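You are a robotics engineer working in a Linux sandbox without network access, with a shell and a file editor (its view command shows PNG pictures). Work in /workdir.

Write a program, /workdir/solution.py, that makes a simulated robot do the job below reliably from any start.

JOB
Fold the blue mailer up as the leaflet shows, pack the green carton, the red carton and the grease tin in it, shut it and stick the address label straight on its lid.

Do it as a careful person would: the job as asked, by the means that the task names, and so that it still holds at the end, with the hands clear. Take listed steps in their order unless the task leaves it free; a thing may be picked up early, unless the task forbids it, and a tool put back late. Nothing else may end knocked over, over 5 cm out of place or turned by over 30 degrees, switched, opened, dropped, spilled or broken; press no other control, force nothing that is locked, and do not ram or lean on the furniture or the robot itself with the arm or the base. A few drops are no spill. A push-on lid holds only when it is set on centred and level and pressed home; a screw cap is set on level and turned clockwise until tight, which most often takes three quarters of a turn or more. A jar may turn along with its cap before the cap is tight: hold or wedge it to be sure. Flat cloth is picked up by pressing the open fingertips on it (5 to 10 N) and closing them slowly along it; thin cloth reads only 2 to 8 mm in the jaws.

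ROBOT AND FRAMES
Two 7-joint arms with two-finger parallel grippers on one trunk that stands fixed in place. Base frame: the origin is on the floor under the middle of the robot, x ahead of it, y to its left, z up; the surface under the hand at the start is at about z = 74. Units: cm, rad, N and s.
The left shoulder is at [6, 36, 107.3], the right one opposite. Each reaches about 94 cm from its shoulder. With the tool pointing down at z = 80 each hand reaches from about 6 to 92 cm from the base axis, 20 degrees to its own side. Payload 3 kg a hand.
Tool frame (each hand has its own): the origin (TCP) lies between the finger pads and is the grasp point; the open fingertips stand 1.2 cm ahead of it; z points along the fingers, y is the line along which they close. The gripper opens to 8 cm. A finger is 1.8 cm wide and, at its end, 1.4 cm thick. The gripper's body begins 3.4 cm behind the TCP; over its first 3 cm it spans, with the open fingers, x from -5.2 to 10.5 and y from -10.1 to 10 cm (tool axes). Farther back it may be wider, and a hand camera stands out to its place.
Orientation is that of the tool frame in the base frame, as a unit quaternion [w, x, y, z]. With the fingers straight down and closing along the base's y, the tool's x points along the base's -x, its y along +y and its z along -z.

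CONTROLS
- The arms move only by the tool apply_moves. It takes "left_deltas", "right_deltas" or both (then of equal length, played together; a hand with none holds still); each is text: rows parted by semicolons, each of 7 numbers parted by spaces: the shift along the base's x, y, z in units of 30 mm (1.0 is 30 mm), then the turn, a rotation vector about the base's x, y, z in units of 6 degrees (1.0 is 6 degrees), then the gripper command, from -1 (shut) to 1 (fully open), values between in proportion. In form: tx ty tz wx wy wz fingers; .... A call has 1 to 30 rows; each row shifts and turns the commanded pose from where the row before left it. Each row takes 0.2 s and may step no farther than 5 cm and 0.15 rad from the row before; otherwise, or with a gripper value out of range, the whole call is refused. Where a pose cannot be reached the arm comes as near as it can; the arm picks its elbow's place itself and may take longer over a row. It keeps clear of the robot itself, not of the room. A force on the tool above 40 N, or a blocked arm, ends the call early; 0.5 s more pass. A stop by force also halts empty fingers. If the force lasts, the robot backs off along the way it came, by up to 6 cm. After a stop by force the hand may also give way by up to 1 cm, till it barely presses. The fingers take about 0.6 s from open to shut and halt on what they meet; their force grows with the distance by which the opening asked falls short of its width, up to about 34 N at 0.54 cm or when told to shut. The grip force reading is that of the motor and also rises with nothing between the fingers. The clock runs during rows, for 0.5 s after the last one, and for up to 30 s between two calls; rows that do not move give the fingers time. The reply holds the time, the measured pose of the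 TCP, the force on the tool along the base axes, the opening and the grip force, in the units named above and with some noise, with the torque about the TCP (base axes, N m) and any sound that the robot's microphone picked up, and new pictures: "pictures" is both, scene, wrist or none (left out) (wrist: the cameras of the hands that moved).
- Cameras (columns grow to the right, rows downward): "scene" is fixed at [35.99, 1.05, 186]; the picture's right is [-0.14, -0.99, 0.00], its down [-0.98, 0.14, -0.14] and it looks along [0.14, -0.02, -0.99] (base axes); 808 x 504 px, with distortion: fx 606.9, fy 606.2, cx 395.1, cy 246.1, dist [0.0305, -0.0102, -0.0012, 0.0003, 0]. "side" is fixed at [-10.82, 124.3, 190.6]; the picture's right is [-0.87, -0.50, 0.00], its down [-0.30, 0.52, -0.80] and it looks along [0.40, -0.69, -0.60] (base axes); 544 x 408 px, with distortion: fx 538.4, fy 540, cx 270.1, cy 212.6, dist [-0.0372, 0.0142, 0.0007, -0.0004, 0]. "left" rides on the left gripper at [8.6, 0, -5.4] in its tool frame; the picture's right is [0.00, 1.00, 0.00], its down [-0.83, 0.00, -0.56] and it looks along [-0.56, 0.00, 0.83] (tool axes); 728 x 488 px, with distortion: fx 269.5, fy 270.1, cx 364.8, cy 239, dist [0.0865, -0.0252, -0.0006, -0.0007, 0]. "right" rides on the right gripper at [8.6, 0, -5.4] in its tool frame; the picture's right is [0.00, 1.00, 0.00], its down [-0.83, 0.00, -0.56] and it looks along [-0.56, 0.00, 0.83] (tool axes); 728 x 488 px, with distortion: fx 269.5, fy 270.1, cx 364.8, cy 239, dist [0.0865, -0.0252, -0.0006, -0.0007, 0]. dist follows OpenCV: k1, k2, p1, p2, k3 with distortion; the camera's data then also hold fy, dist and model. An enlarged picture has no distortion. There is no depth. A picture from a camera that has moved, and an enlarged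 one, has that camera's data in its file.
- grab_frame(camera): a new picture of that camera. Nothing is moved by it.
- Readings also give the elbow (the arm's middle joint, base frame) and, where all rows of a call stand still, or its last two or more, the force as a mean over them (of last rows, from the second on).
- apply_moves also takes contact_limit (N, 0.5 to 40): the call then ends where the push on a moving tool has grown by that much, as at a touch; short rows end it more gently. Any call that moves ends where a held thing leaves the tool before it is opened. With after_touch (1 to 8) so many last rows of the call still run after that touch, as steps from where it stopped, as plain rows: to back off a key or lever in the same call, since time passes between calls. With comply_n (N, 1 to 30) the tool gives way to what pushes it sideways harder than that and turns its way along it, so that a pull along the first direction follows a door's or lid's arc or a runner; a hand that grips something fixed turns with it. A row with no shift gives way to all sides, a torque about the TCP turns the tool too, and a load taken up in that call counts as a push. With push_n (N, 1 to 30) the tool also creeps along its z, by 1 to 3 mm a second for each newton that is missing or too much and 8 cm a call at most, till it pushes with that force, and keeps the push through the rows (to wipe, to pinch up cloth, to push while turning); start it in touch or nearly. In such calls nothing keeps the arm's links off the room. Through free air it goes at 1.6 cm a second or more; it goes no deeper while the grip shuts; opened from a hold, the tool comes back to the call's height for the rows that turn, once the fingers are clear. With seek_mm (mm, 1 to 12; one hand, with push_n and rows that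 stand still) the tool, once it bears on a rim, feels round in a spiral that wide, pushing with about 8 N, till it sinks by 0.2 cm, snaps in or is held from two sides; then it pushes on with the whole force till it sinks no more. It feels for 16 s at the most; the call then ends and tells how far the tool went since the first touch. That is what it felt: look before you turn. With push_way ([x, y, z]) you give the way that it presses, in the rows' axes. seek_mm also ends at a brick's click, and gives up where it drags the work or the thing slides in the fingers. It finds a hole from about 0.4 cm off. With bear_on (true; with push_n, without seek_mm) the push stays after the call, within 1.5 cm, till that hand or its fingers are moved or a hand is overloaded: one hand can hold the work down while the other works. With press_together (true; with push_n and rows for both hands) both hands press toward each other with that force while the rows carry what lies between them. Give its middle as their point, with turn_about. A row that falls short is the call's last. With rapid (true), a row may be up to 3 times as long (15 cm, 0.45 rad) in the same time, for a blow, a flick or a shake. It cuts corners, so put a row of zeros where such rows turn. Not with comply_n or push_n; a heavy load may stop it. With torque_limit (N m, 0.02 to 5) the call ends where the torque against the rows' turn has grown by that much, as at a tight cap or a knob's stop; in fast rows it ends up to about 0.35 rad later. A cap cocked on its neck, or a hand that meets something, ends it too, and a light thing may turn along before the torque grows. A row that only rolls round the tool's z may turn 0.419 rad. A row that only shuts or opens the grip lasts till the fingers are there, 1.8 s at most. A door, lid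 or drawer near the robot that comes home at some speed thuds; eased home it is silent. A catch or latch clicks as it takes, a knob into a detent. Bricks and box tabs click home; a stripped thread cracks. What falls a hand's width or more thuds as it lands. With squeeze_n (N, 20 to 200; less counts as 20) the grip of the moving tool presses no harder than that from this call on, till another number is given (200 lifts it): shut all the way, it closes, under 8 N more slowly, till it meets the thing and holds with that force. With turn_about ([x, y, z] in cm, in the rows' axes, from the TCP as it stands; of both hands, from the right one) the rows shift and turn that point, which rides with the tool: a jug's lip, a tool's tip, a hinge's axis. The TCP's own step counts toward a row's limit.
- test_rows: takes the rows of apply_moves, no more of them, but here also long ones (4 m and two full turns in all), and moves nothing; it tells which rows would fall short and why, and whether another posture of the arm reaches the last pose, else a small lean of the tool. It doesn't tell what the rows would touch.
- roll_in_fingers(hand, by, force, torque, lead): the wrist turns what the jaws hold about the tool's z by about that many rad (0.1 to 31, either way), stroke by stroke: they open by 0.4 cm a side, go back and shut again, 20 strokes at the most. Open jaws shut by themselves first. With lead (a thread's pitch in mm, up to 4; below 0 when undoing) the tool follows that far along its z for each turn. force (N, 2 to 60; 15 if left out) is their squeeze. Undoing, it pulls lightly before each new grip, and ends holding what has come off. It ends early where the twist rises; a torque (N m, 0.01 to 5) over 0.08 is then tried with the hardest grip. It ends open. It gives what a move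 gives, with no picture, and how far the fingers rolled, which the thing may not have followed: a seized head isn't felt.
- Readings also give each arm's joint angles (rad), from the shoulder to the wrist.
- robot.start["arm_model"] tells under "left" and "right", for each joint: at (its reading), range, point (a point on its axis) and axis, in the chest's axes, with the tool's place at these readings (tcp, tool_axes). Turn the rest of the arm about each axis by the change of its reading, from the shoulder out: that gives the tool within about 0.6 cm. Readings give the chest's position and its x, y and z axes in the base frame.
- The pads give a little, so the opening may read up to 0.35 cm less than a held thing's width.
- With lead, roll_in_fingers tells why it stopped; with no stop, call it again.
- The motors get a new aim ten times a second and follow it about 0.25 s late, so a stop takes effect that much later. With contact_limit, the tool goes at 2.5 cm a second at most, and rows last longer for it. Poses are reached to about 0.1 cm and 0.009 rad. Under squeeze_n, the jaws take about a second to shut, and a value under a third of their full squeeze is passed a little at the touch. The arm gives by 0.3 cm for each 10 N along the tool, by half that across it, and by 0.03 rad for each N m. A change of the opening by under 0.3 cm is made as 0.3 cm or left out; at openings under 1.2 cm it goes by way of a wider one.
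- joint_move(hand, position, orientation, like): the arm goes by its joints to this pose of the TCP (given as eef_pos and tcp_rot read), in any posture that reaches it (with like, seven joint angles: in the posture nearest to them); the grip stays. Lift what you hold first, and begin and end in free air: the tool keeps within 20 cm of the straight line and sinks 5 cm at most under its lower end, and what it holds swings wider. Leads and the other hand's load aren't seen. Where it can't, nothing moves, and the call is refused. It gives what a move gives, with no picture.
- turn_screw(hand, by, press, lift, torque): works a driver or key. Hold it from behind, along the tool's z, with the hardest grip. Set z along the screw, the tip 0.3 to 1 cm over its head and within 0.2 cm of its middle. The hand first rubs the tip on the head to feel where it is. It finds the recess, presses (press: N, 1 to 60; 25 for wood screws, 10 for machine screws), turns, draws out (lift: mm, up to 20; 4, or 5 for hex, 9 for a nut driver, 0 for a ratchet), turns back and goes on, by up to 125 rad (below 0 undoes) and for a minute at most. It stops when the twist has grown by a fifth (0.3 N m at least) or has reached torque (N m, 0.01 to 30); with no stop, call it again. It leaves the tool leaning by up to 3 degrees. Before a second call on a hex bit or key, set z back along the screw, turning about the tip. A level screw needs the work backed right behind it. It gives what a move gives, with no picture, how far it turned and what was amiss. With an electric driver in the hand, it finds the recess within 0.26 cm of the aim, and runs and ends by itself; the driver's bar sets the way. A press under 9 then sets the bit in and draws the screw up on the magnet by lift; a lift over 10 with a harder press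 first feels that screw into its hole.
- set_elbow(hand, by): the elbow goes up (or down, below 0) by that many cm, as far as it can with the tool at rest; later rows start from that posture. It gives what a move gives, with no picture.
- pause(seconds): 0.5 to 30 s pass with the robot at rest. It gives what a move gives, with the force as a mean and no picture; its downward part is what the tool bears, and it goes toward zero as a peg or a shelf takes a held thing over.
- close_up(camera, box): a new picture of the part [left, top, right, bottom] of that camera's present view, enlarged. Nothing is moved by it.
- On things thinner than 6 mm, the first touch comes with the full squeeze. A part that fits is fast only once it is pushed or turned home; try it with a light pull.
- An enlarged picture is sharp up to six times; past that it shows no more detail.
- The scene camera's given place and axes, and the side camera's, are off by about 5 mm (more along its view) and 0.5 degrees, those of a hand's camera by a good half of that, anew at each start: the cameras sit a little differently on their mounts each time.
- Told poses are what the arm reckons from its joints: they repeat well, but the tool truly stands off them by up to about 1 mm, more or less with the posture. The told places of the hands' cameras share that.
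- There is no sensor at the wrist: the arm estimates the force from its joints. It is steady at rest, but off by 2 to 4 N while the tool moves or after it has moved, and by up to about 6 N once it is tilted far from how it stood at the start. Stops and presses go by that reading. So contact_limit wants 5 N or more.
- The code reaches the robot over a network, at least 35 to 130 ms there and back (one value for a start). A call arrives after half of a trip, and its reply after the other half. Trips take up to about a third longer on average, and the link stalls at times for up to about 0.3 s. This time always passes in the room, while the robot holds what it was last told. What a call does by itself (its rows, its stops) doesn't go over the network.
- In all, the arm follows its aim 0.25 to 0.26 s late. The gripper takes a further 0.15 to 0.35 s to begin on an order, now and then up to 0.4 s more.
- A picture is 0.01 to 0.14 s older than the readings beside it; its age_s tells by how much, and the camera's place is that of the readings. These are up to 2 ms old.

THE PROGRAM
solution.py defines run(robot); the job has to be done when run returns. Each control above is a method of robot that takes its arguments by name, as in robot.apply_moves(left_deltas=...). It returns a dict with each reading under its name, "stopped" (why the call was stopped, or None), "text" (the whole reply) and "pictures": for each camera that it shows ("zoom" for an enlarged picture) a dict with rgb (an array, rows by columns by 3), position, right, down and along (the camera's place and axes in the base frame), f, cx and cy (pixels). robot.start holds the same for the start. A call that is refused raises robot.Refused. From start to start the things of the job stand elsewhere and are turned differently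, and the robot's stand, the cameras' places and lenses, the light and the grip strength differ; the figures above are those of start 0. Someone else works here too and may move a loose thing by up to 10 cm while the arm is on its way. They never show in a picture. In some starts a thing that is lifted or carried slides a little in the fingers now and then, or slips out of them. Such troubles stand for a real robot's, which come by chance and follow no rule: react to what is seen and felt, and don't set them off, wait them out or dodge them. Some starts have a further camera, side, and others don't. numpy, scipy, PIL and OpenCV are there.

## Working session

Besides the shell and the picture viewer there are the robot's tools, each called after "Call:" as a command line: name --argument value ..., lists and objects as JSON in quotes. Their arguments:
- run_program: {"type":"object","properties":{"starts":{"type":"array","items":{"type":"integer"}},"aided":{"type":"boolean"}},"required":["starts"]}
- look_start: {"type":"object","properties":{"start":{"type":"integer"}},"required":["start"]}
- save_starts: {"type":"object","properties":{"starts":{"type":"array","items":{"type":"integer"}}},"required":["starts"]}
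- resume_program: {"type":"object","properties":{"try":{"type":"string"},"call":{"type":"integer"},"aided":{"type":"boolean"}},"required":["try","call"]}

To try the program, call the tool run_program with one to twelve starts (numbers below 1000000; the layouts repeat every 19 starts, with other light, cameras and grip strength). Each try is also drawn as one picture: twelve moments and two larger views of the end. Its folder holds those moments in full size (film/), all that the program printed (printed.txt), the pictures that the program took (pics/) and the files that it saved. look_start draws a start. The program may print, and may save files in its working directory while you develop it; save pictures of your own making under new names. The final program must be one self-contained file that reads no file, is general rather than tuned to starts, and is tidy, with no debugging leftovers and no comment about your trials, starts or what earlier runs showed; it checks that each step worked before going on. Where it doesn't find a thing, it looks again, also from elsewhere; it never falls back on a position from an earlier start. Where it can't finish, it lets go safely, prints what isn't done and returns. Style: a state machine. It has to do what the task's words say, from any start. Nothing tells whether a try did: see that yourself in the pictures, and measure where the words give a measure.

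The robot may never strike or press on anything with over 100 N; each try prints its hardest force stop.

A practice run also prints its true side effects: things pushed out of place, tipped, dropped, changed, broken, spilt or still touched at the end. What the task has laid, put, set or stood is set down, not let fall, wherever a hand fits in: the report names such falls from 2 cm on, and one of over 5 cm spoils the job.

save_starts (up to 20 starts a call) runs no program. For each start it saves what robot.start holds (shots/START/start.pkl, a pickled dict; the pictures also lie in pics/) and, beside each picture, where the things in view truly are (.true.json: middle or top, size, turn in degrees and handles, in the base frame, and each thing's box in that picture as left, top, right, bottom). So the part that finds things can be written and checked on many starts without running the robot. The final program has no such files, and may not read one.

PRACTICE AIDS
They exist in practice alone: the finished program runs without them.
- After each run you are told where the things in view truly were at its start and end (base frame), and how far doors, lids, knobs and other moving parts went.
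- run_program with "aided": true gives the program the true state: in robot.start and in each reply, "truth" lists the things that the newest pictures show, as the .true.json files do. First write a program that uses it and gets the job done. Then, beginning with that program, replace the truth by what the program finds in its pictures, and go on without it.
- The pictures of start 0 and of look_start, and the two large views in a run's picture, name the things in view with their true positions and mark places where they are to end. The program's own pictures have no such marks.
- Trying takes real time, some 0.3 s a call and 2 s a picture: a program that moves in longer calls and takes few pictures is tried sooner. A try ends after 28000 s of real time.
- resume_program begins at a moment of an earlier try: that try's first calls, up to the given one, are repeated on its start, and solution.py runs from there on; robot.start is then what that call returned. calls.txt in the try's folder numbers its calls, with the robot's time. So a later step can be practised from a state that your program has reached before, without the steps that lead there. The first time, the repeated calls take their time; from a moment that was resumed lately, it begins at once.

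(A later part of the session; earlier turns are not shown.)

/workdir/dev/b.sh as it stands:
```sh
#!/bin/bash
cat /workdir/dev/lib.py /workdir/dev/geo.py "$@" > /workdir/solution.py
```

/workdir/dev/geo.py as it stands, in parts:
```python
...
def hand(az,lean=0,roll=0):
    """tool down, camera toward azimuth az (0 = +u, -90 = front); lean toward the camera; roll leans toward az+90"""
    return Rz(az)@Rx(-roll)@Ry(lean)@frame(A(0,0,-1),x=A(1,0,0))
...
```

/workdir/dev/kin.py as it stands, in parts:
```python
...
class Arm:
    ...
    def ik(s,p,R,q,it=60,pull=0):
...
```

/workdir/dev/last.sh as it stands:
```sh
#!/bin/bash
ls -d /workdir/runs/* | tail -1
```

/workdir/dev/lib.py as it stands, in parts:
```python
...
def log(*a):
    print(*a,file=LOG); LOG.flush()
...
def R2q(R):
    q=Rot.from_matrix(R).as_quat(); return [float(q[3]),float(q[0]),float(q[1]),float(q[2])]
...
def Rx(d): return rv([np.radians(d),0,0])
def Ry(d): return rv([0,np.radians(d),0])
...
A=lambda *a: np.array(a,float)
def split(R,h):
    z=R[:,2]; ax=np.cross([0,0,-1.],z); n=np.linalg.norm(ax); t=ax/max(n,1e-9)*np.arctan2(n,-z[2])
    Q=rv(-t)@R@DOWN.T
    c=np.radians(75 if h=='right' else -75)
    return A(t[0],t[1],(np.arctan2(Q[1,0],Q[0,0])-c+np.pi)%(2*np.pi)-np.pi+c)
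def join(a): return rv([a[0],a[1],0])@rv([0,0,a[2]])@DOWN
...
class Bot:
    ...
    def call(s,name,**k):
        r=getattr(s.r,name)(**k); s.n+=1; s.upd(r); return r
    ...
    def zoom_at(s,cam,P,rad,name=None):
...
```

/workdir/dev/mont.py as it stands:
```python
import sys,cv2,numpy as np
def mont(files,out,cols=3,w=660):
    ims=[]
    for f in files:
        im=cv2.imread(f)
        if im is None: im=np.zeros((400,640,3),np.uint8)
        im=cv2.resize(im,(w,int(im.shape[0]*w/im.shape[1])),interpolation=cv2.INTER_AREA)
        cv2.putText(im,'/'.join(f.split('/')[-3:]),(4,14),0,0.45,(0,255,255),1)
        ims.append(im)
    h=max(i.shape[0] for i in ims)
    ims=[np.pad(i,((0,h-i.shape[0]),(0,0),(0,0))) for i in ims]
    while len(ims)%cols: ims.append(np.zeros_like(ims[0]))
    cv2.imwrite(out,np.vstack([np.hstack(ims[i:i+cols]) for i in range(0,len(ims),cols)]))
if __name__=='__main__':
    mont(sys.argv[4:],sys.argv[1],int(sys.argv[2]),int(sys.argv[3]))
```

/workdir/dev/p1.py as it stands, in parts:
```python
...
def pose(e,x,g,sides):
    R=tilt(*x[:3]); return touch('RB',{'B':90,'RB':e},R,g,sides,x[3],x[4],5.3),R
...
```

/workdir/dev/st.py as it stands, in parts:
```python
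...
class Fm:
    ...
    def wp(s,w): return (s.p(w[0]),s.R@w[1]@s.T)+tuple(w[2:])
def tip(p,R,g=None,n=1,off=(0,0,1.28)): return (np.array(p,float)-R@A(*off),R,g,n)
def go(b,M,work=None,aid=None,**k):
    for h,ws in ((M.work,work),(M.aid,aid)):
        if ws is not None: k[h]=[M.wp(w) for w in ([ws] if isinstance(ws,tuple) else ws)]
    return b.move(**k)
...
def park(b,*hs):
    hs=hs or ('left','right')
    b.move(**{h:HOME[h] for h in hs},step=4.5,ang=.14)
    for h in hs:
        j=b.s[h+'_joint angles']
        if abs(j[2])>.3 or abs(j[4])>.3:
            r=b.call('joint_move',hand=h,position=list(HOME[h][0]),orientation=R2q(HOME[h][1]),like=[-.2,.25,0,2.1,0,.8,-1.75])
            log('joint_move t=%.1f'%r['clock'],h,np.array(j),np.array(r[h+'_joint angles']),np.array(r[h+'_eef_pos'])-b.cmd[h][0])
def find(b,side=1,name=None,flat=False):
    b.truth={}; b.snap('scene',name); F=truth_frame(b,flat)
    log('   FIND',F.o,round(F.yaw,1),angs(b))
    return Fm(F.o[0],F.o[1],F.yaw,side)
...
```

View /workdir/v/m1.png

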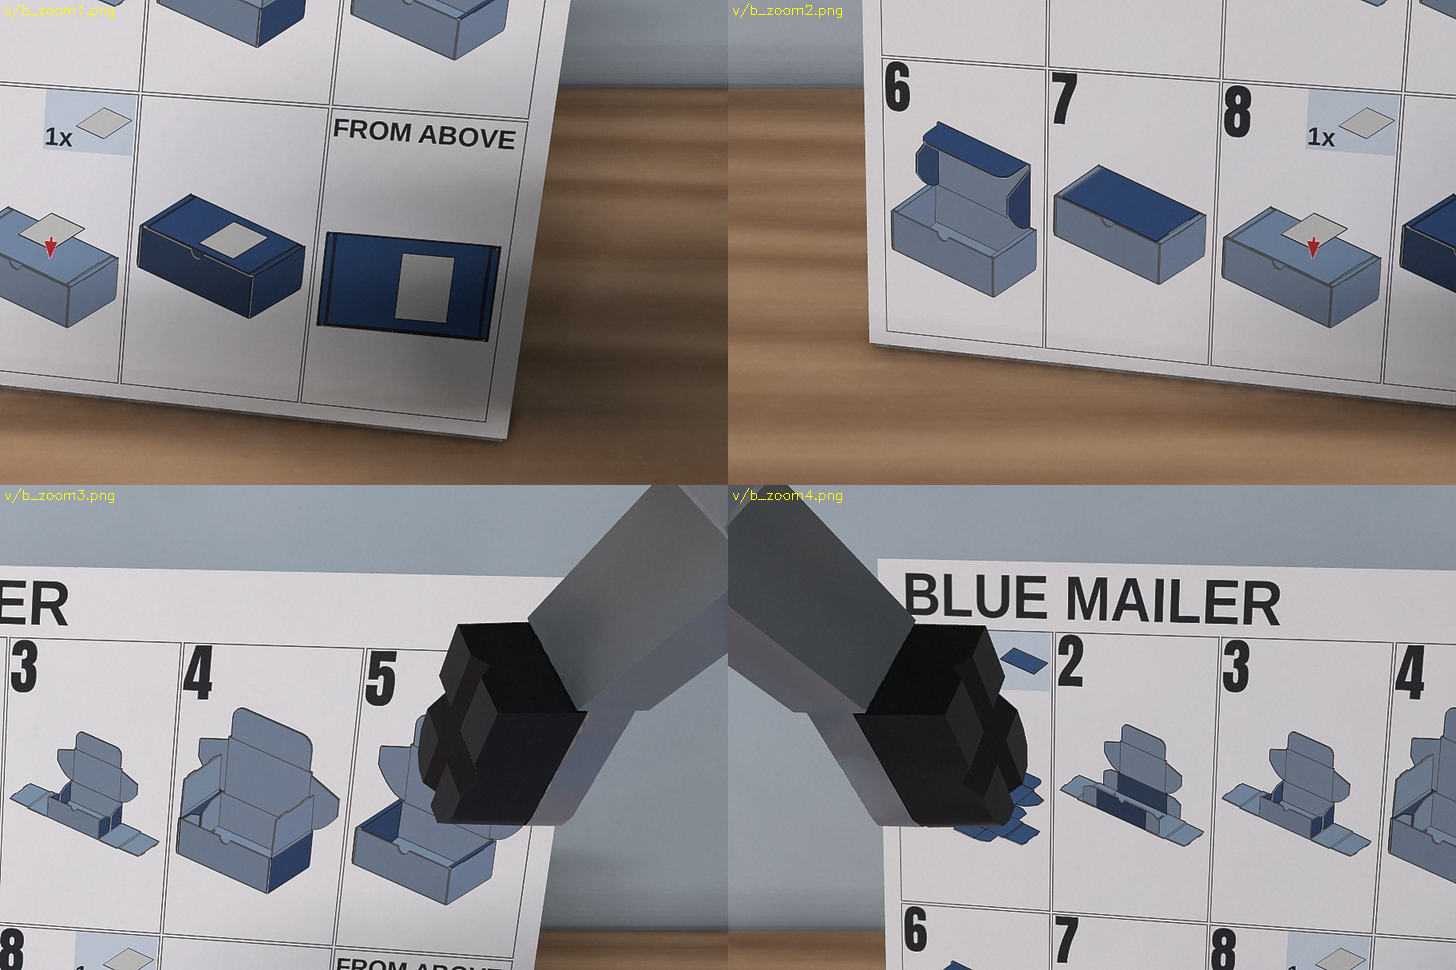

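```bash
cd /workdir; cat > dev/p5.py <<'E'
exec(open('/workdir/dev/plan.py').read()); exec(open('/workdir/dev/kin.py').read())
LAB=[(48.1,-36.6,-85),(39.4,-39.8,-73),(62.2,-43.7,-81),(45.2,-30.9,-99),(45.9,-39.8,-90),(48.2,-30.2,-97),(63.2,-23.8,-121),(49,-30.3,-67),(64,-29.9,-85),(47,-31.1,-101),(54.9,-37.3,-99),(47.4,-32.6,-116),(56.4,-44.8,-79),(54,-44.9,-76),(59.1,-28.8,-100),(64,-36.3,-88),(53.1,-34.6,-90),(50.1,-26.1,-121),(58.6,-43.2,-100)]
arm=Arm('right')
for i in (0,1,3,4,7,11,17,15):
    x,y,yaw=LAB[i]; L=Fm(x,y,yaw)
    for az in(0,180):
        s='%d az%d'%(i,az)
        for al in(55,62,70):
            p,R=L.wp(tip((0,-3.5,6.6),Rx(90-al)@hand(az),3))[:2]
            q=arm.ik(p,R,[0,0,0,2.4,0,.6,-1.6 if az==0 else 1.5],200)
            s+=' | %d '%al+('None' if q is None else ','.join('%.1f'%v for v in q))
        print(s)
E
python3 dev/p5.py; cat runs/073_start0/log.txt | cut -c1-230
```

```text
0 az0 | 55 1.6,0.8,-1.3,2.8,2.5,0.7,-3.4 | 62 None | 70 -0.3,0.2,0.2,2.9,-0.0,-0.3,-1.7
0 az180 | 55 1.7,0.8,-1.3,2.8,2.5,0.7,-0.2 | 62 1.1,0.3,-0.9,2.7,2.4,0.3,-0.7 | 70 -0.3,0.2,0.2,2.9,-0.0,-0.3,1.5
1 az0 | 55 None | 62 None | 70 None
1 az180 | 55 0.4,-0.0,-0.6,2.9,2.4,0.4,-1.3 | 62 0.8,0.0,-0.9,2.9,2.4,0.3,-1.2 | 70 None
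3 az0 | 55 -1.4,0.5,1.3,2.9,-2.4,0.7,0.7 | 62 -0.8,0.2,0.8,2.7,-2.4,0.3,0.9 | 70 -0.7,0.2,0.6,2.7,-2.0,0.2,0.5
3 az180 | 55 2.1,1.1,-1.1,2.8,2.4,0.6,0.6 | 62 None | 70 1.4,0.4,-0.9,2.7,2.2,0.1,0.2
4 az0 | 55 1.6,0.8,-1.3,2.9,2.5,0.7,-3.4 | 62 None | 70 1.1,0.3,-1.0,2.7,2.1,0.2,-3.4
4 az180 | 55 1.7,0.8,-1.3,2.9,2.5,0.7,-0.2 | 62 1.0,0.2,-0.9,2.7,2.6,0.2,-0.8 | 70 -1.0,0.3,1.0,3.0,0.6,-0.4,0.9
7 az0 | 55 1.7,0.8,-1.3,2.8,2.3,0.8,-3.6 | 62 -0.8,0.4,0.8,2.9,0.2,-0.5,-2.2 | 70 -0.7,0.3,0.8,2.9,0.4,-0.3,-2.3
7 az180 | 55 0.1,0.2,0.0,2.6,2.6,0.3,-1.3 | 62 0.2,0.2,0.0,2.6,2.5,0.2,-1.1 | 70 -0.7,0.3,0.9,2.9,0.4,-0.3,0.8
11 az0 | 55 -0.6,0.2,0.7,2.7,-2.1,0.5,1.0 | 62 -0.1,0.1,0.2,2.7,-2.0,0.3,0.9 | 70 -0.1,0.2,0.1,2.7,-1.7,0.2,0.6
11 az180 | 55 1.9,1.0,-1.1,2.7,2.3,0.3,0.8 | 62 0.7,0.3,-0.2,2.9,0.8,-0.5,1.7 | 70 0.8,0.3,-0.4,2.8,1.0,-0.2,1.5
17 az0 | 55 0.4,0.2,-0.0,2.6,-1.8,0.5,1.0 | 62 0.6,0.2,-0.4,2.6,-1.6,0.3,0.8 | 70 0.5,0.2,-0.3,2.6,-1.3,0.2,0.4
17 az180 | 55 1.9,0.9,-1.0,2.6,1.7,0.1,1.5 | 62 1.5,0.6,-0.8,2.7,1.1,-0.1,1.9 | 70 1.5,0.5,-0.9,2.7,0.9,0.0,1.9
15 az0 | 55 -0.3,0.5,0.3,2.5,0.2,-0.5,-1.9 | 62 -0.1,0.5,0.1,2.5,0.1,-0.3,-1.7 | 70 -0.1,0.4,0.0,2.4,0.1,-0.1,-1.7
15 az180 | 55 -0.3,0.5,0.4,2.5,0.2,-0.5,1.2 | 62 -0.1,0.5,0.1,2.5,0.1,-0.3,1.4 | 70 -0.0,0.4,0.0,2.4,0.1,-0.1,1.5
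#1 t=615.1 | r e0.07 F-1,0,0 o2.97 el0,-38 j0.1,-0.4,-0.2,2.8,-0.1,0.8,-1.6 
joint_move t=620.5 right [-2.08  1.14  1.48  2.9  -2.26  0.69 -0.41] [ 0.02  0.01 -0.  ] None
#3 t=622.3 | r e0.07 F0,2,0 o2.97 el1,-67 j-1.9,1.2,1.2,2.8,-2.6,0.7,-0.3 
    l0 {'name': 'address label', 'centre': [48.1, -36.6, 81.5], 'size': [6.0, 8.0, 0.0], 'yaw': -85.0, 'tilt': 0, 'foot_top_z': [81.4, 81.6]}
#5 t=623.7 | r e0.08 F-1,1,-1 o2.97 el3,-67 j-1.9,1.2,1.2,2.8,-2.6,0.7,-0.3 
    l1 {'name': 'address label', 'centre': [48.1, -36.6, 81.5], 'size': [6.0, 8.0, 0.0], 'yaw': -85.0, 'tilt': 0, 'foot_top_z': [81.4, 81.6]}
#7 t=625.2 | r e0.06 F0,1,0 o2.18 el2,-67 j-1.9,1.2,1.2,2.8,-2.5,0.7,-0.3 
    l2 {'name': 'address label', 'centre': [48.2, -36.6, 81.9], 'size': [6.0, 8.0, 0.0], 'yaw': -85.0, 'tilt': 0, 'foot_top_z': [81.5, 82.3]}
#9 t=626.9 | r e0.04 F-2,0,0 o1.28 el2,-67 j-1.9,1.2,1.2,2.8,-2.5,0.7,-0.3 
    l3 {'name': 'address label', 'centre': [48.3, -36.6, 82.3], 'size': [6.0, 8.0, 0.0], 'yaw': -85.0, 'tilt': 0, 'foot_top_z': [81.5, 83.1]}
#11 t=628.6 | r e0.40 F3,0,12 o0.04 el2,-67 j-1.9,1.2,1.2,2.8,-2.6,0.7,-0.3 
    l4 {'name': 'address label', 'centre': [46.0, -36.8, 84.1], 'size': [6.0, 8.0, 0.0], 'yaw': -85.0, 'tilt': 77, 'foot_top_z': [81.4, 86.7]}
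#13 t=630.3 | r e0.05 F2,1,0 o0.04 el2,-67 j-1.9,1.2,1.2,2.8,-2.5,0.7,-0.3 
    l5 {'name': 'address label', 'centre': [48.3, -36.6, 82.8], 'size': [6.0, 8.0, 0.0], 'yaw': -85.0, 'tilt': 9, 'foot_top_z': [81.5, 84.0]}
#15 t=632.2 | r e0.05 F0,2,0 o0.04 el2,-66 j-1.9,1.2,1.3,2.8,-2.4,0.7,-0.3 
    l6 {'name': 'address label', 'centre': [48.8, -36.6, 83.9], 'size': [6.0, 8.0, 0.0], 'yaw': -85.0, 'tilt': 35, 'foot_top_z': [81.5, 86.2]}
#17 t=634.5 | r e0.01 F-2,1,0 o0.04 el2,-66 j-2.0,1.2,1.5,2.8,-2.2,0.7,-0.4 
    l7 {'name': 'address label', 'centre': [49.5, -36.5, 87.0], 'size': [6.0, 8.0, 0.0], 'yaw': -85.0, 'tilt': 54, 'foot_top_z': [83.8, 90.2]}
```

```bash
cd /workdir; cat > dev/p6.py <<'E'
exec(open('/workdir/dev/plan.py').read()); exec(open('/workdir/dev/kin.py').read())
LAB=[(48.1,-36.6,-85),(39.4,-39.8,-73),(62.2,-43.7,-81),(45.2,-30.9,-99),(45.9,-39.8,-90),(48.2,-30.2,-97),(63.2,-23.8,-121),(49,-30.3,-67),(64,-29.9,-85),(47,-31.1,-101),(54.9,-37.3,-99),(47.4,-32.6,-116),(56.4,-44.8,-79),(54,-44.9,-76),(59.1,-28.8,-100),(64,-36.3,-88),(53.1,-34.6,-90),(50.1,-26.1,-121),(58.6,-43.2,-100)]
arm=Arm('right'); rng=np.random.default_rng(0)
seeds=[[s*1.2,.8,-s*1.2,2.7,s*2.2,.7,j7] for s in(1,-1) for j7 in(-2.8,-1,1)]+[[0,.3,0,2.5,s*1.5,.7,j7] for s in(1,0,-1) for j7 in(-2.5,0,1.5)]
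def score(q): return min(np.minimum(q-arm.rg[:,0],arm.rg[:,1]-q).min(),abs(q[5])-.2)
for i in (0,1,3,4,7,11,17,15,2,6):
    x,y,yaw=LAB[i]; L=Fm(x,y,yaw)
    for al in(60,):
      s='%d al%d'%(i,al)
      for be in(-30,0,30):
        best=(-1,)
        for az in(0,180):
            p,R=L.wp(tip((0,-3.5,6.6),Rx(90-al)@Ry(be)@hand(az),3))[:2]
            for sd in seeds:
                q=arm.ik(p,R,sd,40)
                if q is not None: best=max(best,(round(score(q),2),az,','.join('%.1f'%v for v in q)))
        s+=' | b%d %s'%(be,' '.join(map(str,best)))
      print(s)
E
time python3 dev/p6.py
```

```text
0 al60 | b-30 0.3 180 0.3,0.1,-0.2,2.7,-2.0,0.6,-2.6 | b0 0.26 0 -1.8,1.0,1.2,2.8,-2.3,0.7,-0.3 | b30 0.33 180 -0.7,0.2,0.5,2.7,1.7,0.6,-0.5
1 al60 | b-30 0.13 180 2.0,1.1,-1.0,2.9,2.7,0.4,-0.1 | b0 0.13 0 -2.2,0.9,1.1,2.9,-2.4,0.3,-0.7 | b30 0.19 180 1.0,0.4,-1.4,2.8,1.5,1.1,-0.6
3 al60 | b-30 0.3 180 0.4,0.1,-0.0,2.7,-1.5,0.7,-2.7 | b0 0.25 180 2.0,0.9,-1.2,2.8,2.3,0.5,0.5 | b30 0.25 180 -0.9,0.2,0.9,2.8,2.3,0.4,-0.7
4 al60 | b-30 0.25 180 0.2,0.1,-0.2,2.8,-2.0,0.6,-2.6 | b0 0.24 180 1.4,0.5,-1.2,2.8,2.4,0.4,-0.5 | b30 0.27 180 -1.0,0.2,0.7,2.8,1.7,0.6,-0.5
7 al60 | b-30 0.33 180 0.1,0.2,0.1,2.7,-2.2,0.5,-2.6 | b0 0.32 180 1.5,0.5,-1.2,2.7,2.2,0.5,-0.5 | b30 0.4 180 1.0,0.4,-1.1,2.6,1.6,1.1,-0.4
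11 al60 | b-30 0.46 180 -0.9,0.6,1.2,2.6,-1.5,1.3,-2.6 | b0 0.3 180 -1.1,0.3,1.1,2.7,-2.0,0.5,-2.3 | b30 0.25 180 1.4,0.3,-1.2,2.8,2.6,0.6,-0.3
17 al60 | b-30 0.68 180 -0.6,0.7,1.1,2.4,-1.4,1.4,-2.6 | b0 0.42 180 -0.8,0.4,1.1,2.6,-1.8,0.7,-2.4 | b30 0.25 0 2.0,1.1,-1.2,2.7,2.6,0.8,-2.5
15 al60 | b-30 0.72 0 -0.8,0.6,0.9,2.3,-1.9,0.9,0.1 | b0 0.56 180 1.4,1.2,-1.2,2.4,2.1,0.8,0.3 | b30 0.75 180 0.7,0.6,-0.8,2.3,1.8,1.0,-0.1
2 al60 | b-30 0.6 0 -1.4,1.0,1.2,2.4,-2.2,1.1,-0.2 | b0 0.53 180 1.2,1.2,-1.3,2.4,2.1,1.0,0.0 | b30 0.79 180 0.6,0.7,-0.9,2.2,1.6,1.2,-0.2
6 al60 | b-30 0.91 0 0.2,0.6,0.3,2.0,-1.0,1.1,0.3 | b0 0.79 180 -0.8,0.9,1.1,2.2,-1.8,1.0,-2.7 | b30 0.45 180 1.5,1.0,-1.1,2.3,2.4,0.7,0.6
real	0m3.023s
user	0m3.182s
sys	0m0.032s
```

```bash
cd /workdir; cat > dev/e34.py <<'E'
def jm(b,M,h,w,like):
    p,R=M.wp(w)[:2]; r=b.call('joint_move',hand=h,position=list(p),orientation=R2q(R),like=like); b.cmd[h]=(p,R)
    log('joint_move t=%.1f'%r['clock'],h,np.array(r[h+'_joint angles']),np.array(r[h+'_eef_pos'])-p,r['stopped'])
def see(b,n,d=2,r=4.5):
    b.truth={}; b.zoom_at('right',b.pose('right')[0]+b.pose('right')[1]@A(0,0,d),r,n); t=b.truth.get('address label'); log('   ',n,t and [t[k] for k in t if k not in('name','size','box')])
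def main(b):
    b.joints=True; M=find(b,1)
    L=Fm(48.1,-36.6,-85,1); al=58; R=Rx(90-al)@hand(0)
    f=lambda v,z,g,n=3: tip((0,v,z),R,g,n,(0,g/2,1.28))
    go(b,L,[tip((0,-6,22),hand(0),3)])
    jm(b,L,'right',f(-4,14,3),[-1.8,1.0,1.2,2.8,-2.3,0.7,-0.3])
    go(b,L,[f(-5,8,3),f(-4.4,6.5,3)])
    go(b,L,[f(-3.4,6.5,3,4)]); see(b,'l1')
    go(b,L,[f(-3.2,7.3,2.2,4)]); see(b,'l2')
    go(b,L,[f(-2.7,8.1,1.6,4)]); see(b,'l3')
    go(b,L,[f(-2.2,8.8,1.3,4)]); see(b,'l4')
    go(b,L,[f(-2.2,8.8,0,5)]); see(b,'l5')
    go(b,L,[f(-1.4,11,0,6),f(0,16,0,8)]); see(b,'l6',3,6)
    W=Rx(50)@hand(0)
    jm(b,M,'right',tip((2,-3,16),W),[0.4,0.3,0.2,2.4,-1.8,0.9,0.5]); see(b,'l7',3,6)
    b.zoom_at('scene',M.p(2,0,12),10,'l8')
E
dev/b.sh dev/st.py dev/e34.py
```

```text
(no output)
```

Call:
resume_program --try "071_start0" --call 310 --aided true

```text
start 0: the program crashed; ended at 613 s after 1 calls; force stops 0; side effects: none; picture: runs/074_start0/film.png
truly, at the start (base frame, cm): blue mailer middle [46.0, 2.7, 74.1], turned -73.0 degrees; green carton middle [63.1, 35.1, 75.6], turned -100.0 degrees; blue mailer inside top [46.3, 2.9, 74.3], turned -73.0 degrees; red carton middle [55.4, 36.4, 75.6], turned -100.0 degrees; grease tin middle [47.9, 37.7, 75.6], turned -100.0 degrees; address label middle [48.1, -36.6, 81.5], turned -85.0 degrees; order board middle [55.2, 36.4, 74.4], turned -100.0 degrees; blue mailer left inner wall middle [39.8, 22.6, 74.1], turned to 0.0 degrees (shut 90.0, open 0.0); blue mailer left wall top middle [40.9, 19.0, 74.1], turned to 0.0 degrees (shut 90.0, open 0.0); blue mailer left back ear middle [50.9, 16.9, 74.1], turned to 0.0 degrees (shut 90.0, open 0.0); blue mailer left outer wall middle [42.0, 15.4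, 74.1], turned to -0.0 degrees (shut 90.0, open 0.0); blue mailer left lid wing middle [59.8, 18.9, 74.1], turned to 0.0 degrees (shut 90.0, open 0.0); blue mailer right back ear middle [58.1, -6.1, 74.1], turned to 0.0 degrees (shut 90.0, open 0.0); blue mailer right wall top middle [51.0, -13.6, 74.1], turned to 0.0 degrees (shut 90.0, open 0.0); blue mailer right outer wall middle [49.9, -10.0, 74.1], turned to -0.0 degrees (shut 90.0, open 0.0); blue mailer right inner wall middle [52.2, -17.1, 74.1], turned to 0.0 degrees (shut 90.0, open 0.0)
truly, at the end (base frame, cm): address label middle [48.1, -36.6, 81.5], turned -85.0 degrees; label feeder middle [52.4, -36.2, 77.7], turned -85.0 degrees; orange towel middle [64.8, 56.0, 75.9], its own corners [[61.8, 51.2, 74.3], [56.2, 59.6, 74.3], [59.7, 60.9, 78.0], [77.1, 47.5, 74.3]], 36% lying open; teal swim shirt middle [68.7, -57.9, 77.2], its own corners (two of the hem, then the upper outer ends) [[76.6, -57.5, 74.1], [69.4, -58.3, 74.1], [63.8, -48.1, 74.1], [74.2, -65.6, 74.1]], the middle of its top edge [60.3, -55.7, 74.5], 21% lying open; order board middle [55.2, 36.4, 74.4], turned -100.0 degrees; blue mailer right wall top middle [55.8, -10.0, 81.0], turned to 92.5 degrees (shut 90.0, open 0.0); blue mailer left wall top middle [56.4, 9.0, 81.0], turned to 92.5 degrees (shut 90.0, open 0.0); blue mailer right outer wall middle [55.8, -10.4, 77.6], turned to 89.6 degrees (shut 90.0, open 0.0); blue mailer right inner wall middle [55.8, -9.7, 77.6], turned to 86.9 degrees (shut 90.0, open 0.0); blue mailer right lid wing middle [55.9, -9.1, 78.3], turned to 93.1 degrees (shut 90.0, open 0.0); blue mailer left outer wall middle [56.4, 9.3, 77.6], turned to 89.6 degrees (shut 90.0, open 0.0); blue mailer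 left inner wall middle [56.4, 8.6, 77.6], turned to 86.9 degrees (shut 90.0, open 0.0); blue mailer left lid wing middle [56.5, 8.0, 78.3], turned to 93.1 degrees (shut 90.0, open 0.0)
truly, parts that move: blue mailer left inner wall turns from 90 (shut) to 0 (open) degrees: 0 at the start, 0 to 86.9 on the way, 86.9 at the end; blue mailer left wall top turns from 90 (shut) to 0 (open) degrees: 0 at the start, 0 to 92.5 on the way, 92.5 at the end; blue mailer left back ear turns from 90 (shut) to 0 (open) degrees: 0 at the start, 0 to 0 on the way, 0 at the end; blue mailer left outer wall turns from 90 (shut) to 0 (open) degrees: -0 at the start, -0 to 89.6 on the way, 89.6 at the end; blue mailer left lid wing turns from 90 (shut) to 0 (open) degrees: 0 at the start, 0 to 93.1 on the way, 93.1 at the end; blue mailer right back ear turns from 90 (shut) to 0 (open) degrees: 0 at the start, 0 to 0 on the way, 0 at the end; blue mailer right wall top turns from 90 (shut) to 0 (open) degrees: 0 at the start, 0 to 92.5 on the way, 92.5 at the end; blue mailer right outer wall turns from 90 (shut) to 0 (open) degrees: -0 at the start, -0 to 89.6 on the way, 89.6 at the end
Traceback (most recent call last):
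  File "solution.py", line 160, in run
    try: main(b)
         ~~~~^^^
  File "solution.py", line 483, in main
    b.joints=True; M=find(b,1)
                     ~~~~^^^^^
  File "solution.py", line 288, in find
    b.truth={}; b.snap('scene',name); F=truth_frame(b,flat)
                                        ~~~~~~~~~~~^^^^^^^^
  File "solution.py", line 127, in truth_frame
    m=b.truth['blue mailer']; P=[(0,0)]; Q=[m['centre'][:2]]
      ~~~~~~~^^^^^^^^^^^^^^^
KeyError: 'blue mailer'
```

```bash
cd /workdir; sed -i 's/M=find(b,1)/M=Fm(56.1,-.53,-91.8,1)/' dev/e34.py; dev/b.sh dev/st.py dev/e34.py
```

```text
(no output)
```

Call:
resume_program --try "071_start0" --call 310 --aided true

```text
start 0: the program crashed; ended at 615 s after 2 calls; force stops 0; side effects: none; picture: runs/075_start0/film.png
truly, at the start (base frame, cm): blue mailer middle [46.0, 2.7, 74.1], turned -73.0 degrees; green carton middle [63.1, 35.1, 75.6], turned -100.0 degrees; blue mailer inside top [46.3, 2.9, 74.3], turned -73.0 degrees; red carton middle [55.4, 36.4, 75.6], turned -100.0 degrees; grease tin middle [47.9, 37.7, 75.6], turned -100.0 degrees; address label middle [48.1, -36.6, 81.5], turned -85.0 degrees; order board middle [55.2, 36.4, 74.4], turned -100.0 degrees; blue mailer left inner wall middle [39.8, 22.6, 74.1], turned to 0.0 degrees (shut 90.0, open 0.0); blue mailer left wall top middle [40.9, 19.0, 74.1], turned to 0.0 degrees (shut 90.0, open 0.0); blue mailer left back ear middle [50.9, 16.9, 74.1], turned to 0.0 degrees (shut 90.0, open 0.0); blue mailer left outer wall middle [42.0, 15.4, 74.1], turned to -0.0 degrees (shut 90.0, open 0.0); blue mailer left lid wing middle [59.8, 18.9, 74.1], turned to 0.0 degrees (shut 90.0,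 open 0.0); blue mailer right back ear middle [58.1, -6.1, 74.1], turned to 0.0 degrees (shut 90.0, open 0.0); blue mailer right wall top middle [51.0, -13.6, 74.1], turned to 0.0 degrees (shut 90.0, open 0.0); blue mailer right outer wall middle [49.9, -10.0, 74.1], turned to -0.0 degrees (shut 90.0, open 0.0); blue mailer right inner wall middle [52.2, -17.1, 74.1], turned to 0.0 degrees (shut 90.0, open 0.0)
truly, at the end (base frame, cm): address label middle [48.1, -36.6, 81.5], turned -85.0 degrees; label feeder middle [52.4, -36.2, 77.7], turned -85.0 degrees; orange towel middle [64.8, 56.0, 75.9], its own corners [[61.8, 51.2, 74.3], [56.2, 59.6, 74.3], [59.7, 60.9, 78.0], [77.1, 47.5, 74.3]], 36% lying open; order board middle [55.2, 36.4, 74.4], turned -100.0 degrees; blue mailer right wall top middle [55.8, -10.0, 81.0], turned to 92.5 degrees (shut 90.0, open 0.0); blue mailer right outer wall middle [55.8, -10.4, 77.6], turned to 89.6 degrees (shut 90.0, open 0.0); blue mailer right inner wall middle [55.8, -9.7, 77.6], turned to 86.9 degrees (shut 90.0, open 0.0); blue mailer right lid wing middle [55.9, -9.1, 78.3], turned to 93.1 degrees (shut 90.0, open 0.0); teal swim shirt middle [68.7, -57.9, 77.2], its own corners (two of the hem, then the upper outer ends) [[76.6, -57.5, 74.1], [69.4, -58.3, 74.1], [63.8, -48.1, 74.1], [74.2, -65.6, 74.1]], the middle of its top edge [60.3, -55.7, 74.5], 21% lying open; blue mailer left wall top middle [56.4, 9.0, 81.0], turned to 92.5 degrees (shut 90.0, open 0.0); blue mailer left outer wall middle [56.4, 9.3, 77.6], turned to 89.6 degrees (shut 90.0, open 0.0); blue mailer lid middle [56.1, -0.5, 80.9], turned to 90.8 degrees (shut 90.0, open 0.0); blue mailer front wall middle [50.4, -0.3, 77.6], turned to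 89.3 degrees (shut 90.0, open 0.0); blue mailer tuck flap middle [50.7, -0.4, 77.6], turned to 88.8 degrees (shut 90.0, open 0.0); blue mailer left inner wall middle [56.4, 8.6, 77.6], turned to 86.9 degrees (shut 90.0, open 0.0); blue mailer left lid wing middle [56.5, 8.0, 78.3], turned to 93.1 degrees (shut 90.0, open 0.0)
truly, parts that move: blue mailer left inner wall turns from 90 (shut) to 0 (open) degrees: 0 at the start, 0 to 86.9 on the way, 86.9 at the end; blue mailer left wall top turns from 90 (shut) to 0 (open) degrees: 0 at the start, 0 to 92.5 on the way, 92.5 at the end; blue mailer left back ear turns from 90 (shut) to 0 (open) degrees: 0 at the start, 0 to 0 on the way, 0 at the end; blue mailer left outer wall turns from 90 (shut) to 0 (open) degrees: -0 at the start, -0 to 89.6 on the way, 89.6 at the end; blue mailer left lid wing turns from 90 (shut) to 0 (open) degrees: 0 at the start, 0 to 93.1 on the way, 93.1 at the end; blue mailer right back ear turns from 90 (shut) to 0 (open) degrees: 0 at the start, 0 to 0 on the way, 0 at the end; blue mailer right wall top turns from 90 (shut) to 0 (open) degrees: 0 at the start, 0 to 92.5 on the way, 92.5 at the end; blue mailer right outer wall turns from 90 (shut) to 0 (open) degrees: -0 at the start, -0 to 89.6 on the way, 89.6 at the end
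Traceback (most recent call last):
  File "solution.py", line 160, in run
    try: main(b)
         ~~~~^^^
  File "solution.py", line 487, in main
    jm(b,L,'right',f(-4,14,3),[-1.8,1.0,1.2,2.8,-2.3,0.7,-0.3])
    ~~^^^^^^^^^^^^^^^^^^^^^^^^^^^^^^^^^^^^^^^^^^^^^^^^^^^^^^^^^
  File "solution.py", line 478, in jm
    p,R=M.wp(w)[:2]; r=b.call('joint_move',hand=h,position=list(p),orientation=R2q(R),like=like); b.cmd[h]=(p,R)
                       ~~~~~~^^^^^^^^^^^^^^^^^^^^^^^^^^^^^^^^^^^^^^^^^^^^^^^^^^^^^^^^^^^^^^^^^^^
  File "solution.py", line 47, in call
    r=getattr(s.r,name)(**k); s.n+=1; s.upd(r); return r
Refused: it found no way there; nothing moved
```

```bash
cd /workdir; d=$(dev/last.sh); cut -c1-200 $d/log.txt; python3 dev/mont.py v/m1.png 4 380 $d/l?.png; tail -1 $d/calls.txt | cut -c1-100
```

```text
#1 t=615.1 | r e0.09 F-1,0,-1 o2.97 el0,-38 j0.1,-0.4,-0.2,2.8,-0.1,0.8,-1.6 
311 615.1 s apply_moves[ WARN:0@0.006] global loadsave.cpp:275 findDecoder imread_('/workdir/runs/075_start0/l?.png'): can't open/read file: check file path/integrity
```

View /workdir/v/m1.png

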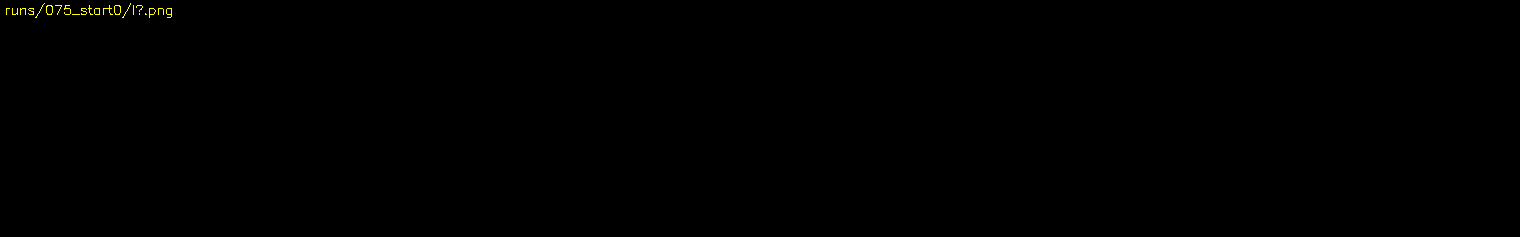

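```bash
cd /workdir; cat > dev/e35.py <<'E'
LAB=[(48.1,-36.6,-85),(39.4,-39.8,-73),(62.2,-43.7,-81),(45.2,-30.9,-99),(45.9,-39.8,-90),(48.2,-30.2,-97),(63.2,-23.8,-121),(49,-30.3,-67),(64,-29.9,-85),(47,-31.1,-101),(54.9,-37.3,-99),(47.4,-32.6,-116),(56.4,-44.8,-79),(54,-44.9,-76),(59.1,-28.8,-100),(64,-36.3,-88),(53.1,-34.6,-90),(50.1,-26.1,-121),(58.6,-43.2,-100)]
def test(b,h,ws):
    p0,R0=b.cmd[h]; rows=[]
    for w in ws:
        a0=split(R0,h); da=split(w[1],h)-a0; n=int(np.ceil(np.linalg.norm(da)/.8+1e-3)); ps=p0
        for j in range(1,n+1):
            p=ps+(w[0]-ps)*j/n; R=join(a0+da*j/n)
            rows.append(' '.join('%.4f'%x for x in list((p-p0)/3)+list(np.degrees(Rot.from_matrix(R@R0.T).as_rotvec())/6)+[0])); p0,R0=p,R
    try: return b.r.test_rows(**{h+'_deltas':';'.join(rows)})
    except b.r.Refused as e: return {'text':'REF '+str(e)}
def main(b):
    park(b); M=Fm(57,0,-90); first=2
    for i,(x,y,yaw) in enumerate(LAB):
        L=Fm(x,y,yaw); s='%2d '%i
        for h,az,be in(('right',0,0),('right',180,0),('right',0,-35),('right',180,-35),('left',180,0),('left',180,30),('left',0,-30)):
            s+=' | '
            for al in(55,65,75):
                H0=hand(az,be); R=Rx(90-al)@H0; W=Rx(45)@H0
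                ws=[L.wp(tip((0,-2,16),H0)),L.wp(tip((0,-4,12),R)),L.wp(tip((0,-4,6.6),R)),L.wp(tip((0,-2,9),R)),L.wp(tip((0,2,16),R))]
                r=test(b,h,ws); ok='all' in r['text'][:60].lower() or 'every' in r['text'][:60].lower()
                r2=test(b,h,ws+[M.wp(tip((2,-3,18),R)),M.wp(tip((2,-3,8.5),W))])
                log('RAW',i,h,az,be,al,repr(r['text'][:400]),'@@',repr(r2['text'][:400]))
                if first: log(r); first-=1
E
dev/b.sh dev/st.py dev/e35.py
```

```text
(no output)
```

Call:
run_program --starts '[0]'

```text
start 0: the program ran to its end; ended at 71 s after 799 calls; force stops 0; side effects: none; picture: runs/076_start0/film.png
truly, at the start (base frame, cm): blue mailer middle [46.0, 2.7, 74.1], turned -73.0 degrees; green carton middle [63.1, 35.1, 75.6], turned -100.0 degrees; blue mailer inside top [46.3, 2.9, 74.3], turned -73.0 degrees; red carton middle [55.4, 36.4, 75.6], turned -100.0 degrees; grease tin middle [47.9, 37.7, 75.6], turned -100.0 degrees; address label middle [48.1, -36.6, 81.5], turned -85.0 degrees; order board middle [55.2, 36.4, 74.4], turned -100.0 degrees; blue mailer left inner wall middle [39.8, 22.6, 74.1], turned to 0.0 degrees (shut 90.0, open 0.0); blue mailer left wall top middle [40.9, 19.0, 74.1], turned to 0.0 degrees (shut 90.0, open 0.0); blue mailer left back ear middle [50.9, 16.9, 74.1], turned to 0.0 degrees (shut 90.0, open 0.0); blue mailer left outer wall middle [42.0, 15.4, 74.1], turned to -0.0 degrees (shut 90.0, open 0.0); blue mailer left lid wing middle [59.8, 18.9, 74.1], turned to 0.0 degrees (shut 90.0, open 0.0); blue mailer right back ear middle [58.1, -6.1, 74.1], turned to 0.0 degrees (shut 90.0, open 0.0); blue mailer right wall top middle [51.0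, -13.6, 74.1], turned to 0.0 degrees (shut 90.0, open 0.0); blue mailer right outer wall middle [49.9, -10.0, 74.1], turned to -0.0 degrees (shut 90.0, open 0.0); blue mailer right inner wall middle [52.2, -17.1, 74.1], turned to 0.0 degrees (shut 90.0, open 0.0)
truly, at the end (base frame, cm): blue mailer middle [46.0, 2.7, 74.1], turned -73.0 degrees; green carton middle [63.1, 35.1, 75.6], turned -100.0 degrees; blue mailer inside top [46.3, 2.9, 74.3], turned -73.0 degrees; red carton middle [55.4, 36.4, 75.6], turned -100.0 degrees; grease tin middle [47.9, 37.7, 75.6], turned -100.0 degrees; address label middle [48.1, -36.6, 81.5], turned -85.0 degrees; label feeder middle [52.4, -36.2, 77.7], turned -85.0 degrees; orange towel middle [64.8, 56.0, 75.9], its own corners [[61.8, 51.2, 74.3], [56.2, 59.6, 74.3], [59.7, 60.9, 78.0], [77.1, 47.5, 74.3]], 36% lying open; teal swim shirt middle [68.7, -57.9, 77.2], its own corners (two of the hem, then the upper outer ends) [[76.6, -57.5, 74.1], [69.4, -58.3, 74.1], [63.8, -48.1, 74.1], [74.2, -65.6, 74.1]], the middle of its top edge [60.3, -55.7, 74.5], 21% lying open; order board middle [55.2, 36.4, 74.4], turned -100.0 degrees; blue mailer left lid wing middle [59.8, 18.9, 74.1], turned to 0.0 degrees (shut 90.0, open 0.0); blue mailer right inner wall middle [52.2, -17.1, 74.1], turned to 0.0 degrees (shut 90.0, open 0.0); blue mailer left back ear middle [50.9, 16.9, 74.1], turned to 0.0 degrees (shut 90.0, open 0.0); blue mailer left inner wall middle [39.8, 22.6, 74.1], turned to 0.0 degrees (shut 90.0, open 0.0); blue mailer right wall top middle [51.0, -13.6, 74.1], turned to 0.0 degrees (shut 90.0, open 0.0); blue mailer left wall top middle [40.9, 19.0, 74.1], turned to 0.0 degrees (shut 90.0, open 0.0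)
truly, parts that move: blue mailer left inner wall turns from 90 (shut) to 0 (open) degrees: 0 at the start, 0 to 0 on the way, 0 at the end; blue mailer left wall top turns from 90 (shut) to 0 (open) degrees: 0 at the start, 0 to 0 on the way, 0 at the end; blue mailer left back ear turns from 90 (shut) to 0 (open) degrees: 0 at the start, 0 to 0 on the way, 0 at the end; blue mailer left outer wall turns from 90 (shut) to 0 (open) degrees: -0 at the start, -0 to -0 on the way, -0 at the end; blue mailer left lid wing turns from 90 (shut) to 0 (open) degrees: 0 at the start, 0 to 0 on the way, 0 at the end; blue mailer right back ear turns from 90 (shut) to 0 (open) degrees: 0 at the start, 0 to 0 on the way, 0 at the end; blue mailer right wall top turns from 90 (shut) to 0 (open) degrees: 0 at the start, 0 to 0 on the way, 0 at the end; blue mailer right outer wall turns from 90 (shut) to 0 (open) degrees: -0 at the start, -0 to -0 on the way, -0 at the end
```

```bash
cd /workdir; d=$(dev/last.sh); wc -l $d/log.txt; head -12 $d/log.txt | cut -c1-700
```

```text
402 /workdir/runs/076_start0/log.txt
#1 t=3.0 | l e0.02 F-1,1,0 o7.99 el19,37 | r e0.07 F0,0,2 o7.99 el19,-37 
RAW 0 right 0 0 55 'every row is in reach' @@ 'every row is in reach'
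{'stopped': None, 'text': 'every row is in reach', 'every row is in reach': '', 'pictures': {}}
RAW 0 right 0 0 65 'every row is in reach' @@ 'every row is in reach'
{'stopped': None, 'text': 'every row is in reach', 'every row is in reach': '', 'pictures': {}}
RAW 0 right 0 0 75 'every row is in reach' @@ 'every row is in reach'
RAW 0 right 180 0 55 'every row is in reach' @@ 'every row is in reach'
RAW 0 right 180 0 65 'every row is in reach' @@ 'every row is in reach'
RAW 0 right 180 0 75 'every row is in reach' @@ 'every row is in reach'
RAW 0 right 0 -35 55 'every row is in reach' @@ 'every row is in reach'
RAW 0 right 0 -35 65 'every row is in reach' @@ 'every row is in reach'
RAW 0 right 0 -35 75 'every row is in reach' @@ 'every row is in reach'
```

```bash
cd /workdir; d=$(dev/last.sh); python3 - $d/log.txt <<'E'
import sys,collections
T=collections.defaultdict(str); ex=[]
for l in open(sys.argv[1]):
    if not l.startswith('RAW'): continue
    a,b=l.split('@@'); w=a.split()
    ok=lambda s:'every row is in reach' in s
    T[int(w[1])]+=('#' if ok(a) and ok(b) else 'p' if ok(a) else '.')+(' ' if w[5]=='75' else '')
    if not ok(b) and len(ex)<3: ex.append(l[:600])
print('   r0  r180 r0- r180- l180 l180+ l0-')
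for i in T: print('%2d'%i,T[i])
print(*ex)
E
```

```text
   r0  r180 r0- r180- l180 l180+ l0-
 0 ### ### ### ### ... ### ### 
 1 ..# ..# ... ### ... #p# ... 
 2 ### ### ### ### ... ... ... 
 3 ### ### ### ### ### ### ### 
 4 ### ### ### ### ... ### ..# 
 5 ### ### ### ### ### ### ### 
 6 ### ### ### pp# ### ### ### 
 7 ### ### ### ### ... ### .## 
 8 ### ### ### ### ... ### ### 
 9 ### ### ### ### ### ### ### 
10 ### ### ### ### ... ### ### 
11 ### ### ### .pp ### ### ### 
12 ### ### ### ### ... ... ... 
13 ### ### ### ### ... ... ... 
14 ### ### ### ### ... ### ### 
15 ### ### ### ### ... ... ... 
16 ### ### ### ### ... ### ### 
17 ### ### ### ppp ### ### ### 
18 ### ### ### ### ... ... ... 
RAW 0 left 180 0 55 'left hand would fall short: row 1, 2 (row 1: the arm would meet the other arm; short by 7.6 cm and 0.0 rad; another posture of the arm reaches the last pose)' @@ 'left hand would fall short: row 1, 2 (row 1: the arm would meet the other arm; short by 7.6 cm and 0.0 rad; another posture of the arm reaches the last pose)'
 RAW 0 left 180 0 65 'left hand would fall short: row 1, 2, 5 (row 1: the arm would meet the other arm; short by 7.6 cm and 0.0 rad; no clear posture reaches the last pose from here; it does with the tool turned by [-0.297, -0.401, -0.157] rad about the base axes)' @@ 'left hand would fall short: row 1, 2, 5 (row 1: the arm would meet the other arm; short by 7.6 cm and 0.0 rad; another posture of the arm reaches the last pose)'
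 RAW 0 left 180 0 75 'left hand would fall short: row 1, 2, 4, 5 (row 1: the arm would meet the other arm; short by 7.6 cm and 0.0 rad; no clear posture reaches the last pose from here; it does with the tool turned by [-0.332, -0.401, -0.087] rad about the base axes)' @@ 'left hand would fall short: row 1, 2, 4, 5 (row 1: the arm would meet the other arm; short by 7.6 cm and 0.0 rad; another posture of the arm reaches the last pose)'
```

```bash
cd /workdir; cat > dev/e34.py <<'E'
def see(b,n,d=2,r=4.5):
    b.truth={}; b.zoom_at('right',b.pose('right')[0]+b.pose('right')[1]@A(0,0,d),r,n); t=b.truth.get('address label'); log('   ',n,t and [t[k] for k in t if k not in('name','size','box')])
def main(b):
    b.joints=True; M=Fm(56.1,-.53,-91.8,1)
    L=Fm(48.1,-36.6,-85,1); al=58; R=Rx(90-al)@hand(0)
    f=lambda v,z,g,n=3: tip((0,v,z),R,g,n,(0,g/2,1.28))
    go(b,L,[tip((0,2,16),hand(0),3),f(-2,13,3)])
    go(b,L,[f(-5,8,3),f(-4.4,6.5,3)])
    go(b,L,[f(-3.4,6.5,3,4)]); see(b,'l1')
    go(b,L,[f(-3.2,7.3,2.2,4)]); see(b,'l2')
    go(b,L,[f(-2.7,8.1,1.6,4)]); see(b,'l3')
    go(b,L,[f(-2.2,8.8,1.3,4)]); see(b,'l4')
    go(b,L,[f(-2.2,8.8,0,5)]); see(b,'l5')
    go(b,L,[f(-1.4,11,0,6),f(2,16,0,8)]); see(b,'l6',3,6)
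    W=Rx(50)@hand(0)
    go(b,M,[tip((2,-3,18),R),tip((2,-3,15),W)]); see(b,'l7',3,6)
    b.zoom_at('scene',M.p(2,0,12),10,'l8')
E
dev/b.sh dev/st.py dev/e34.py
```

```text
(no output)
```

Call:
resume_program --try "071_start0" --call 310 --aided true

```text
start 0: the program ran to its end; ended at 618 s after 3 calls; force stops 0; side effects: none; picture: runs/077_start0/film.png
truly, at the start (base frame, cm): blue mailer middle [46.0, 2.7, 74.1], turned -73.0 degrees; green carton middle [63.1, 35.1, 75.6], turned -100.0 degrees; blue mailer inside top [46.3, 2.9, 74.3], turned -73.0 degrees; red carton middle [55.4, 36.4, 75.6], turned -100.0 degrees; grease tin middle [47.9, 37.7, 75.6], turned -100.0 degrees; address label middle [48.1, -36.6, 81.5], turned -85.0 degrees; order board middle [55.2, 36.4, 74.4], turned -100.0 degrees; blue mailer left inner wall middle [39.8, 22.6, 74.1], turned to 0.0 degrees (shut 90.0, open 0.0); blue mailer left wall top middle [40.9, 19.0, 74.1], turned to 0.0 degrees (shut 90.0, open 0.0); blue mailer left back ear middle [50.9, 16.9, 74.1], turned to 0.0 degrees (shut 90.0, open 0.0); blue mailer left outer wall middle [42.0, 15.4, 74.1], turned to -0.0 degrees (shut 90.0, open 0.0); blue mailer left lid wing middle [59.8, 18.9, 74.1], turned to 0.0 degrees (shut 90.0, open 0.0); blue mailer right back ear middle [58.1, -6.1, 74.1], turned to 0.0 degrees (shut 90.0, open 0.0); blue mailer right wall top middle [51.0, -13.6, 74.1], turned to 0.0 degrees (shut 90.0, open 0.0); blue mailer right outer wall middle [49.9, -10.0, 74.1], turned to -0.0 degrees (shut 90.0, open 0.0); blue mailer right inner wall middle [52.2, -17.1, 74.1], turned to 0.0 degrees (shut 90.0, open 0.0)
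truly, at the end (base frame, cm): address label middle [48.1, -36.6, 81.5], turned -85.0 degrees; label feeder middle [52.4, -36.2, 77.7], turned -85.0 degrees; orange towel middle [64.8, 56.0, 75.9], its own corners [[61.8, 51.2, 74.3], [56.2, 59.6, 74.3], [59.7, 60.9, 78.0], [77.1, 47.5, 74.3]], 36% lying open; order board middle [55.2, 36.4, 74.4], turned -100.0 degrees; blue mailer right wall top middle [55.8, -10.0, 81.0], turned to 92.5 degrees (shut 90.0, open 0.0); blue mailer right outer wall middle [55.8, -10.4, 77.6], turned to 89.6 degrees (shut 90.0, open 0.0); blue mailer right inner wall middle [55.8, -9.7, 77.6], turned to 86.9 degrees (shut 90.0, open 0.0); teal swim shirt middle [68.7, -57.9, 77.2], its own corners (two of the hem, then the upper outer ends) [[76.6, -57.5, 74.1], [69.4, -58.3, 74.1], [63.8, -48.1, 74.1], [74.2, -65.6, 74.1]], the middle of its top edge [60.3, -55.7, 74.5], 21% lying open; blue mailer front wall middle [50.4, -0.3, 77.6], turned to 89.3 degrees (shut 90.0, open 0.0); blue mailer tuck flap middle [50.7, -0.4, 77.6], turned to 88.8 degrees (shut 90.0, open 0.0); blue mailer lid middle [56.1, -0.5, 80.9], turned to 90.8 degrees (shut 90.0, open 0.0); blue mailer back wall middle [61.7, -0.7, 77.6], turned to 91.1 degrees (shut 90.0, open 0.0); blue mailer left wall top middle [56.4, 9.0, 81.0], turned to 92.5 degrees (shut 90.0, open 0.0); blue mailer left outer wall middle [56.4, 9.3, 77.6], turned to 89.6 degrees (shut 90.0, open 0.0); blue mailer left inner wall middle [56.4, 8.6, 77.6], turned to 86.9 degrees (shut 90.0, open 0.0); blue mailer left lid wing middle [56.5, 8.0, 78.3], turned to 93.1 degrees (shut 90.0, open 0.0)
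truly, parts that move: blue mailer left inner wall turns from 90 (shut) to 0 (open) degrees: 0 at the start, 0 to 86.9 on the way, 86.9 at the end; blue mailer left wall top turns from 90 (shut) to 0 (open) degrees: 0 at the start, 0 to 92.5 on the way, 92.5 at the end; blue mailer left back ear turns from 90 (shut) to 0 (open) degrees: 0 at the start, 0 to 0 on the way, 0 at the end; blue mailer left outer wall turns from 90 (shut) to 0 (open) degrees: -0 at the start, -0 to 89.6 on the way, 89.6 at the end; blue mailer left lid wing turns from 90 (shut) to 0 (open) degrees: 0 at the start, 0 to 93.1 on the way, 93.1 at the end; blue mailer right back ear turns from 90 (shut) to 0 (open) degrees: 0 at the start, 0 to 0 on the way, 0 at the end; blue mailer right wall top turns from 90 (shut) to 0 (open) degrees: 0 at the start, 0 to 92.5 on the way, 92.5 at the end; blue mailer right outer wall turns from 90 (shut) to 0 (open) degrees: -0 at the start, -0 to 89.6 on the way, 89.6 at the end
```

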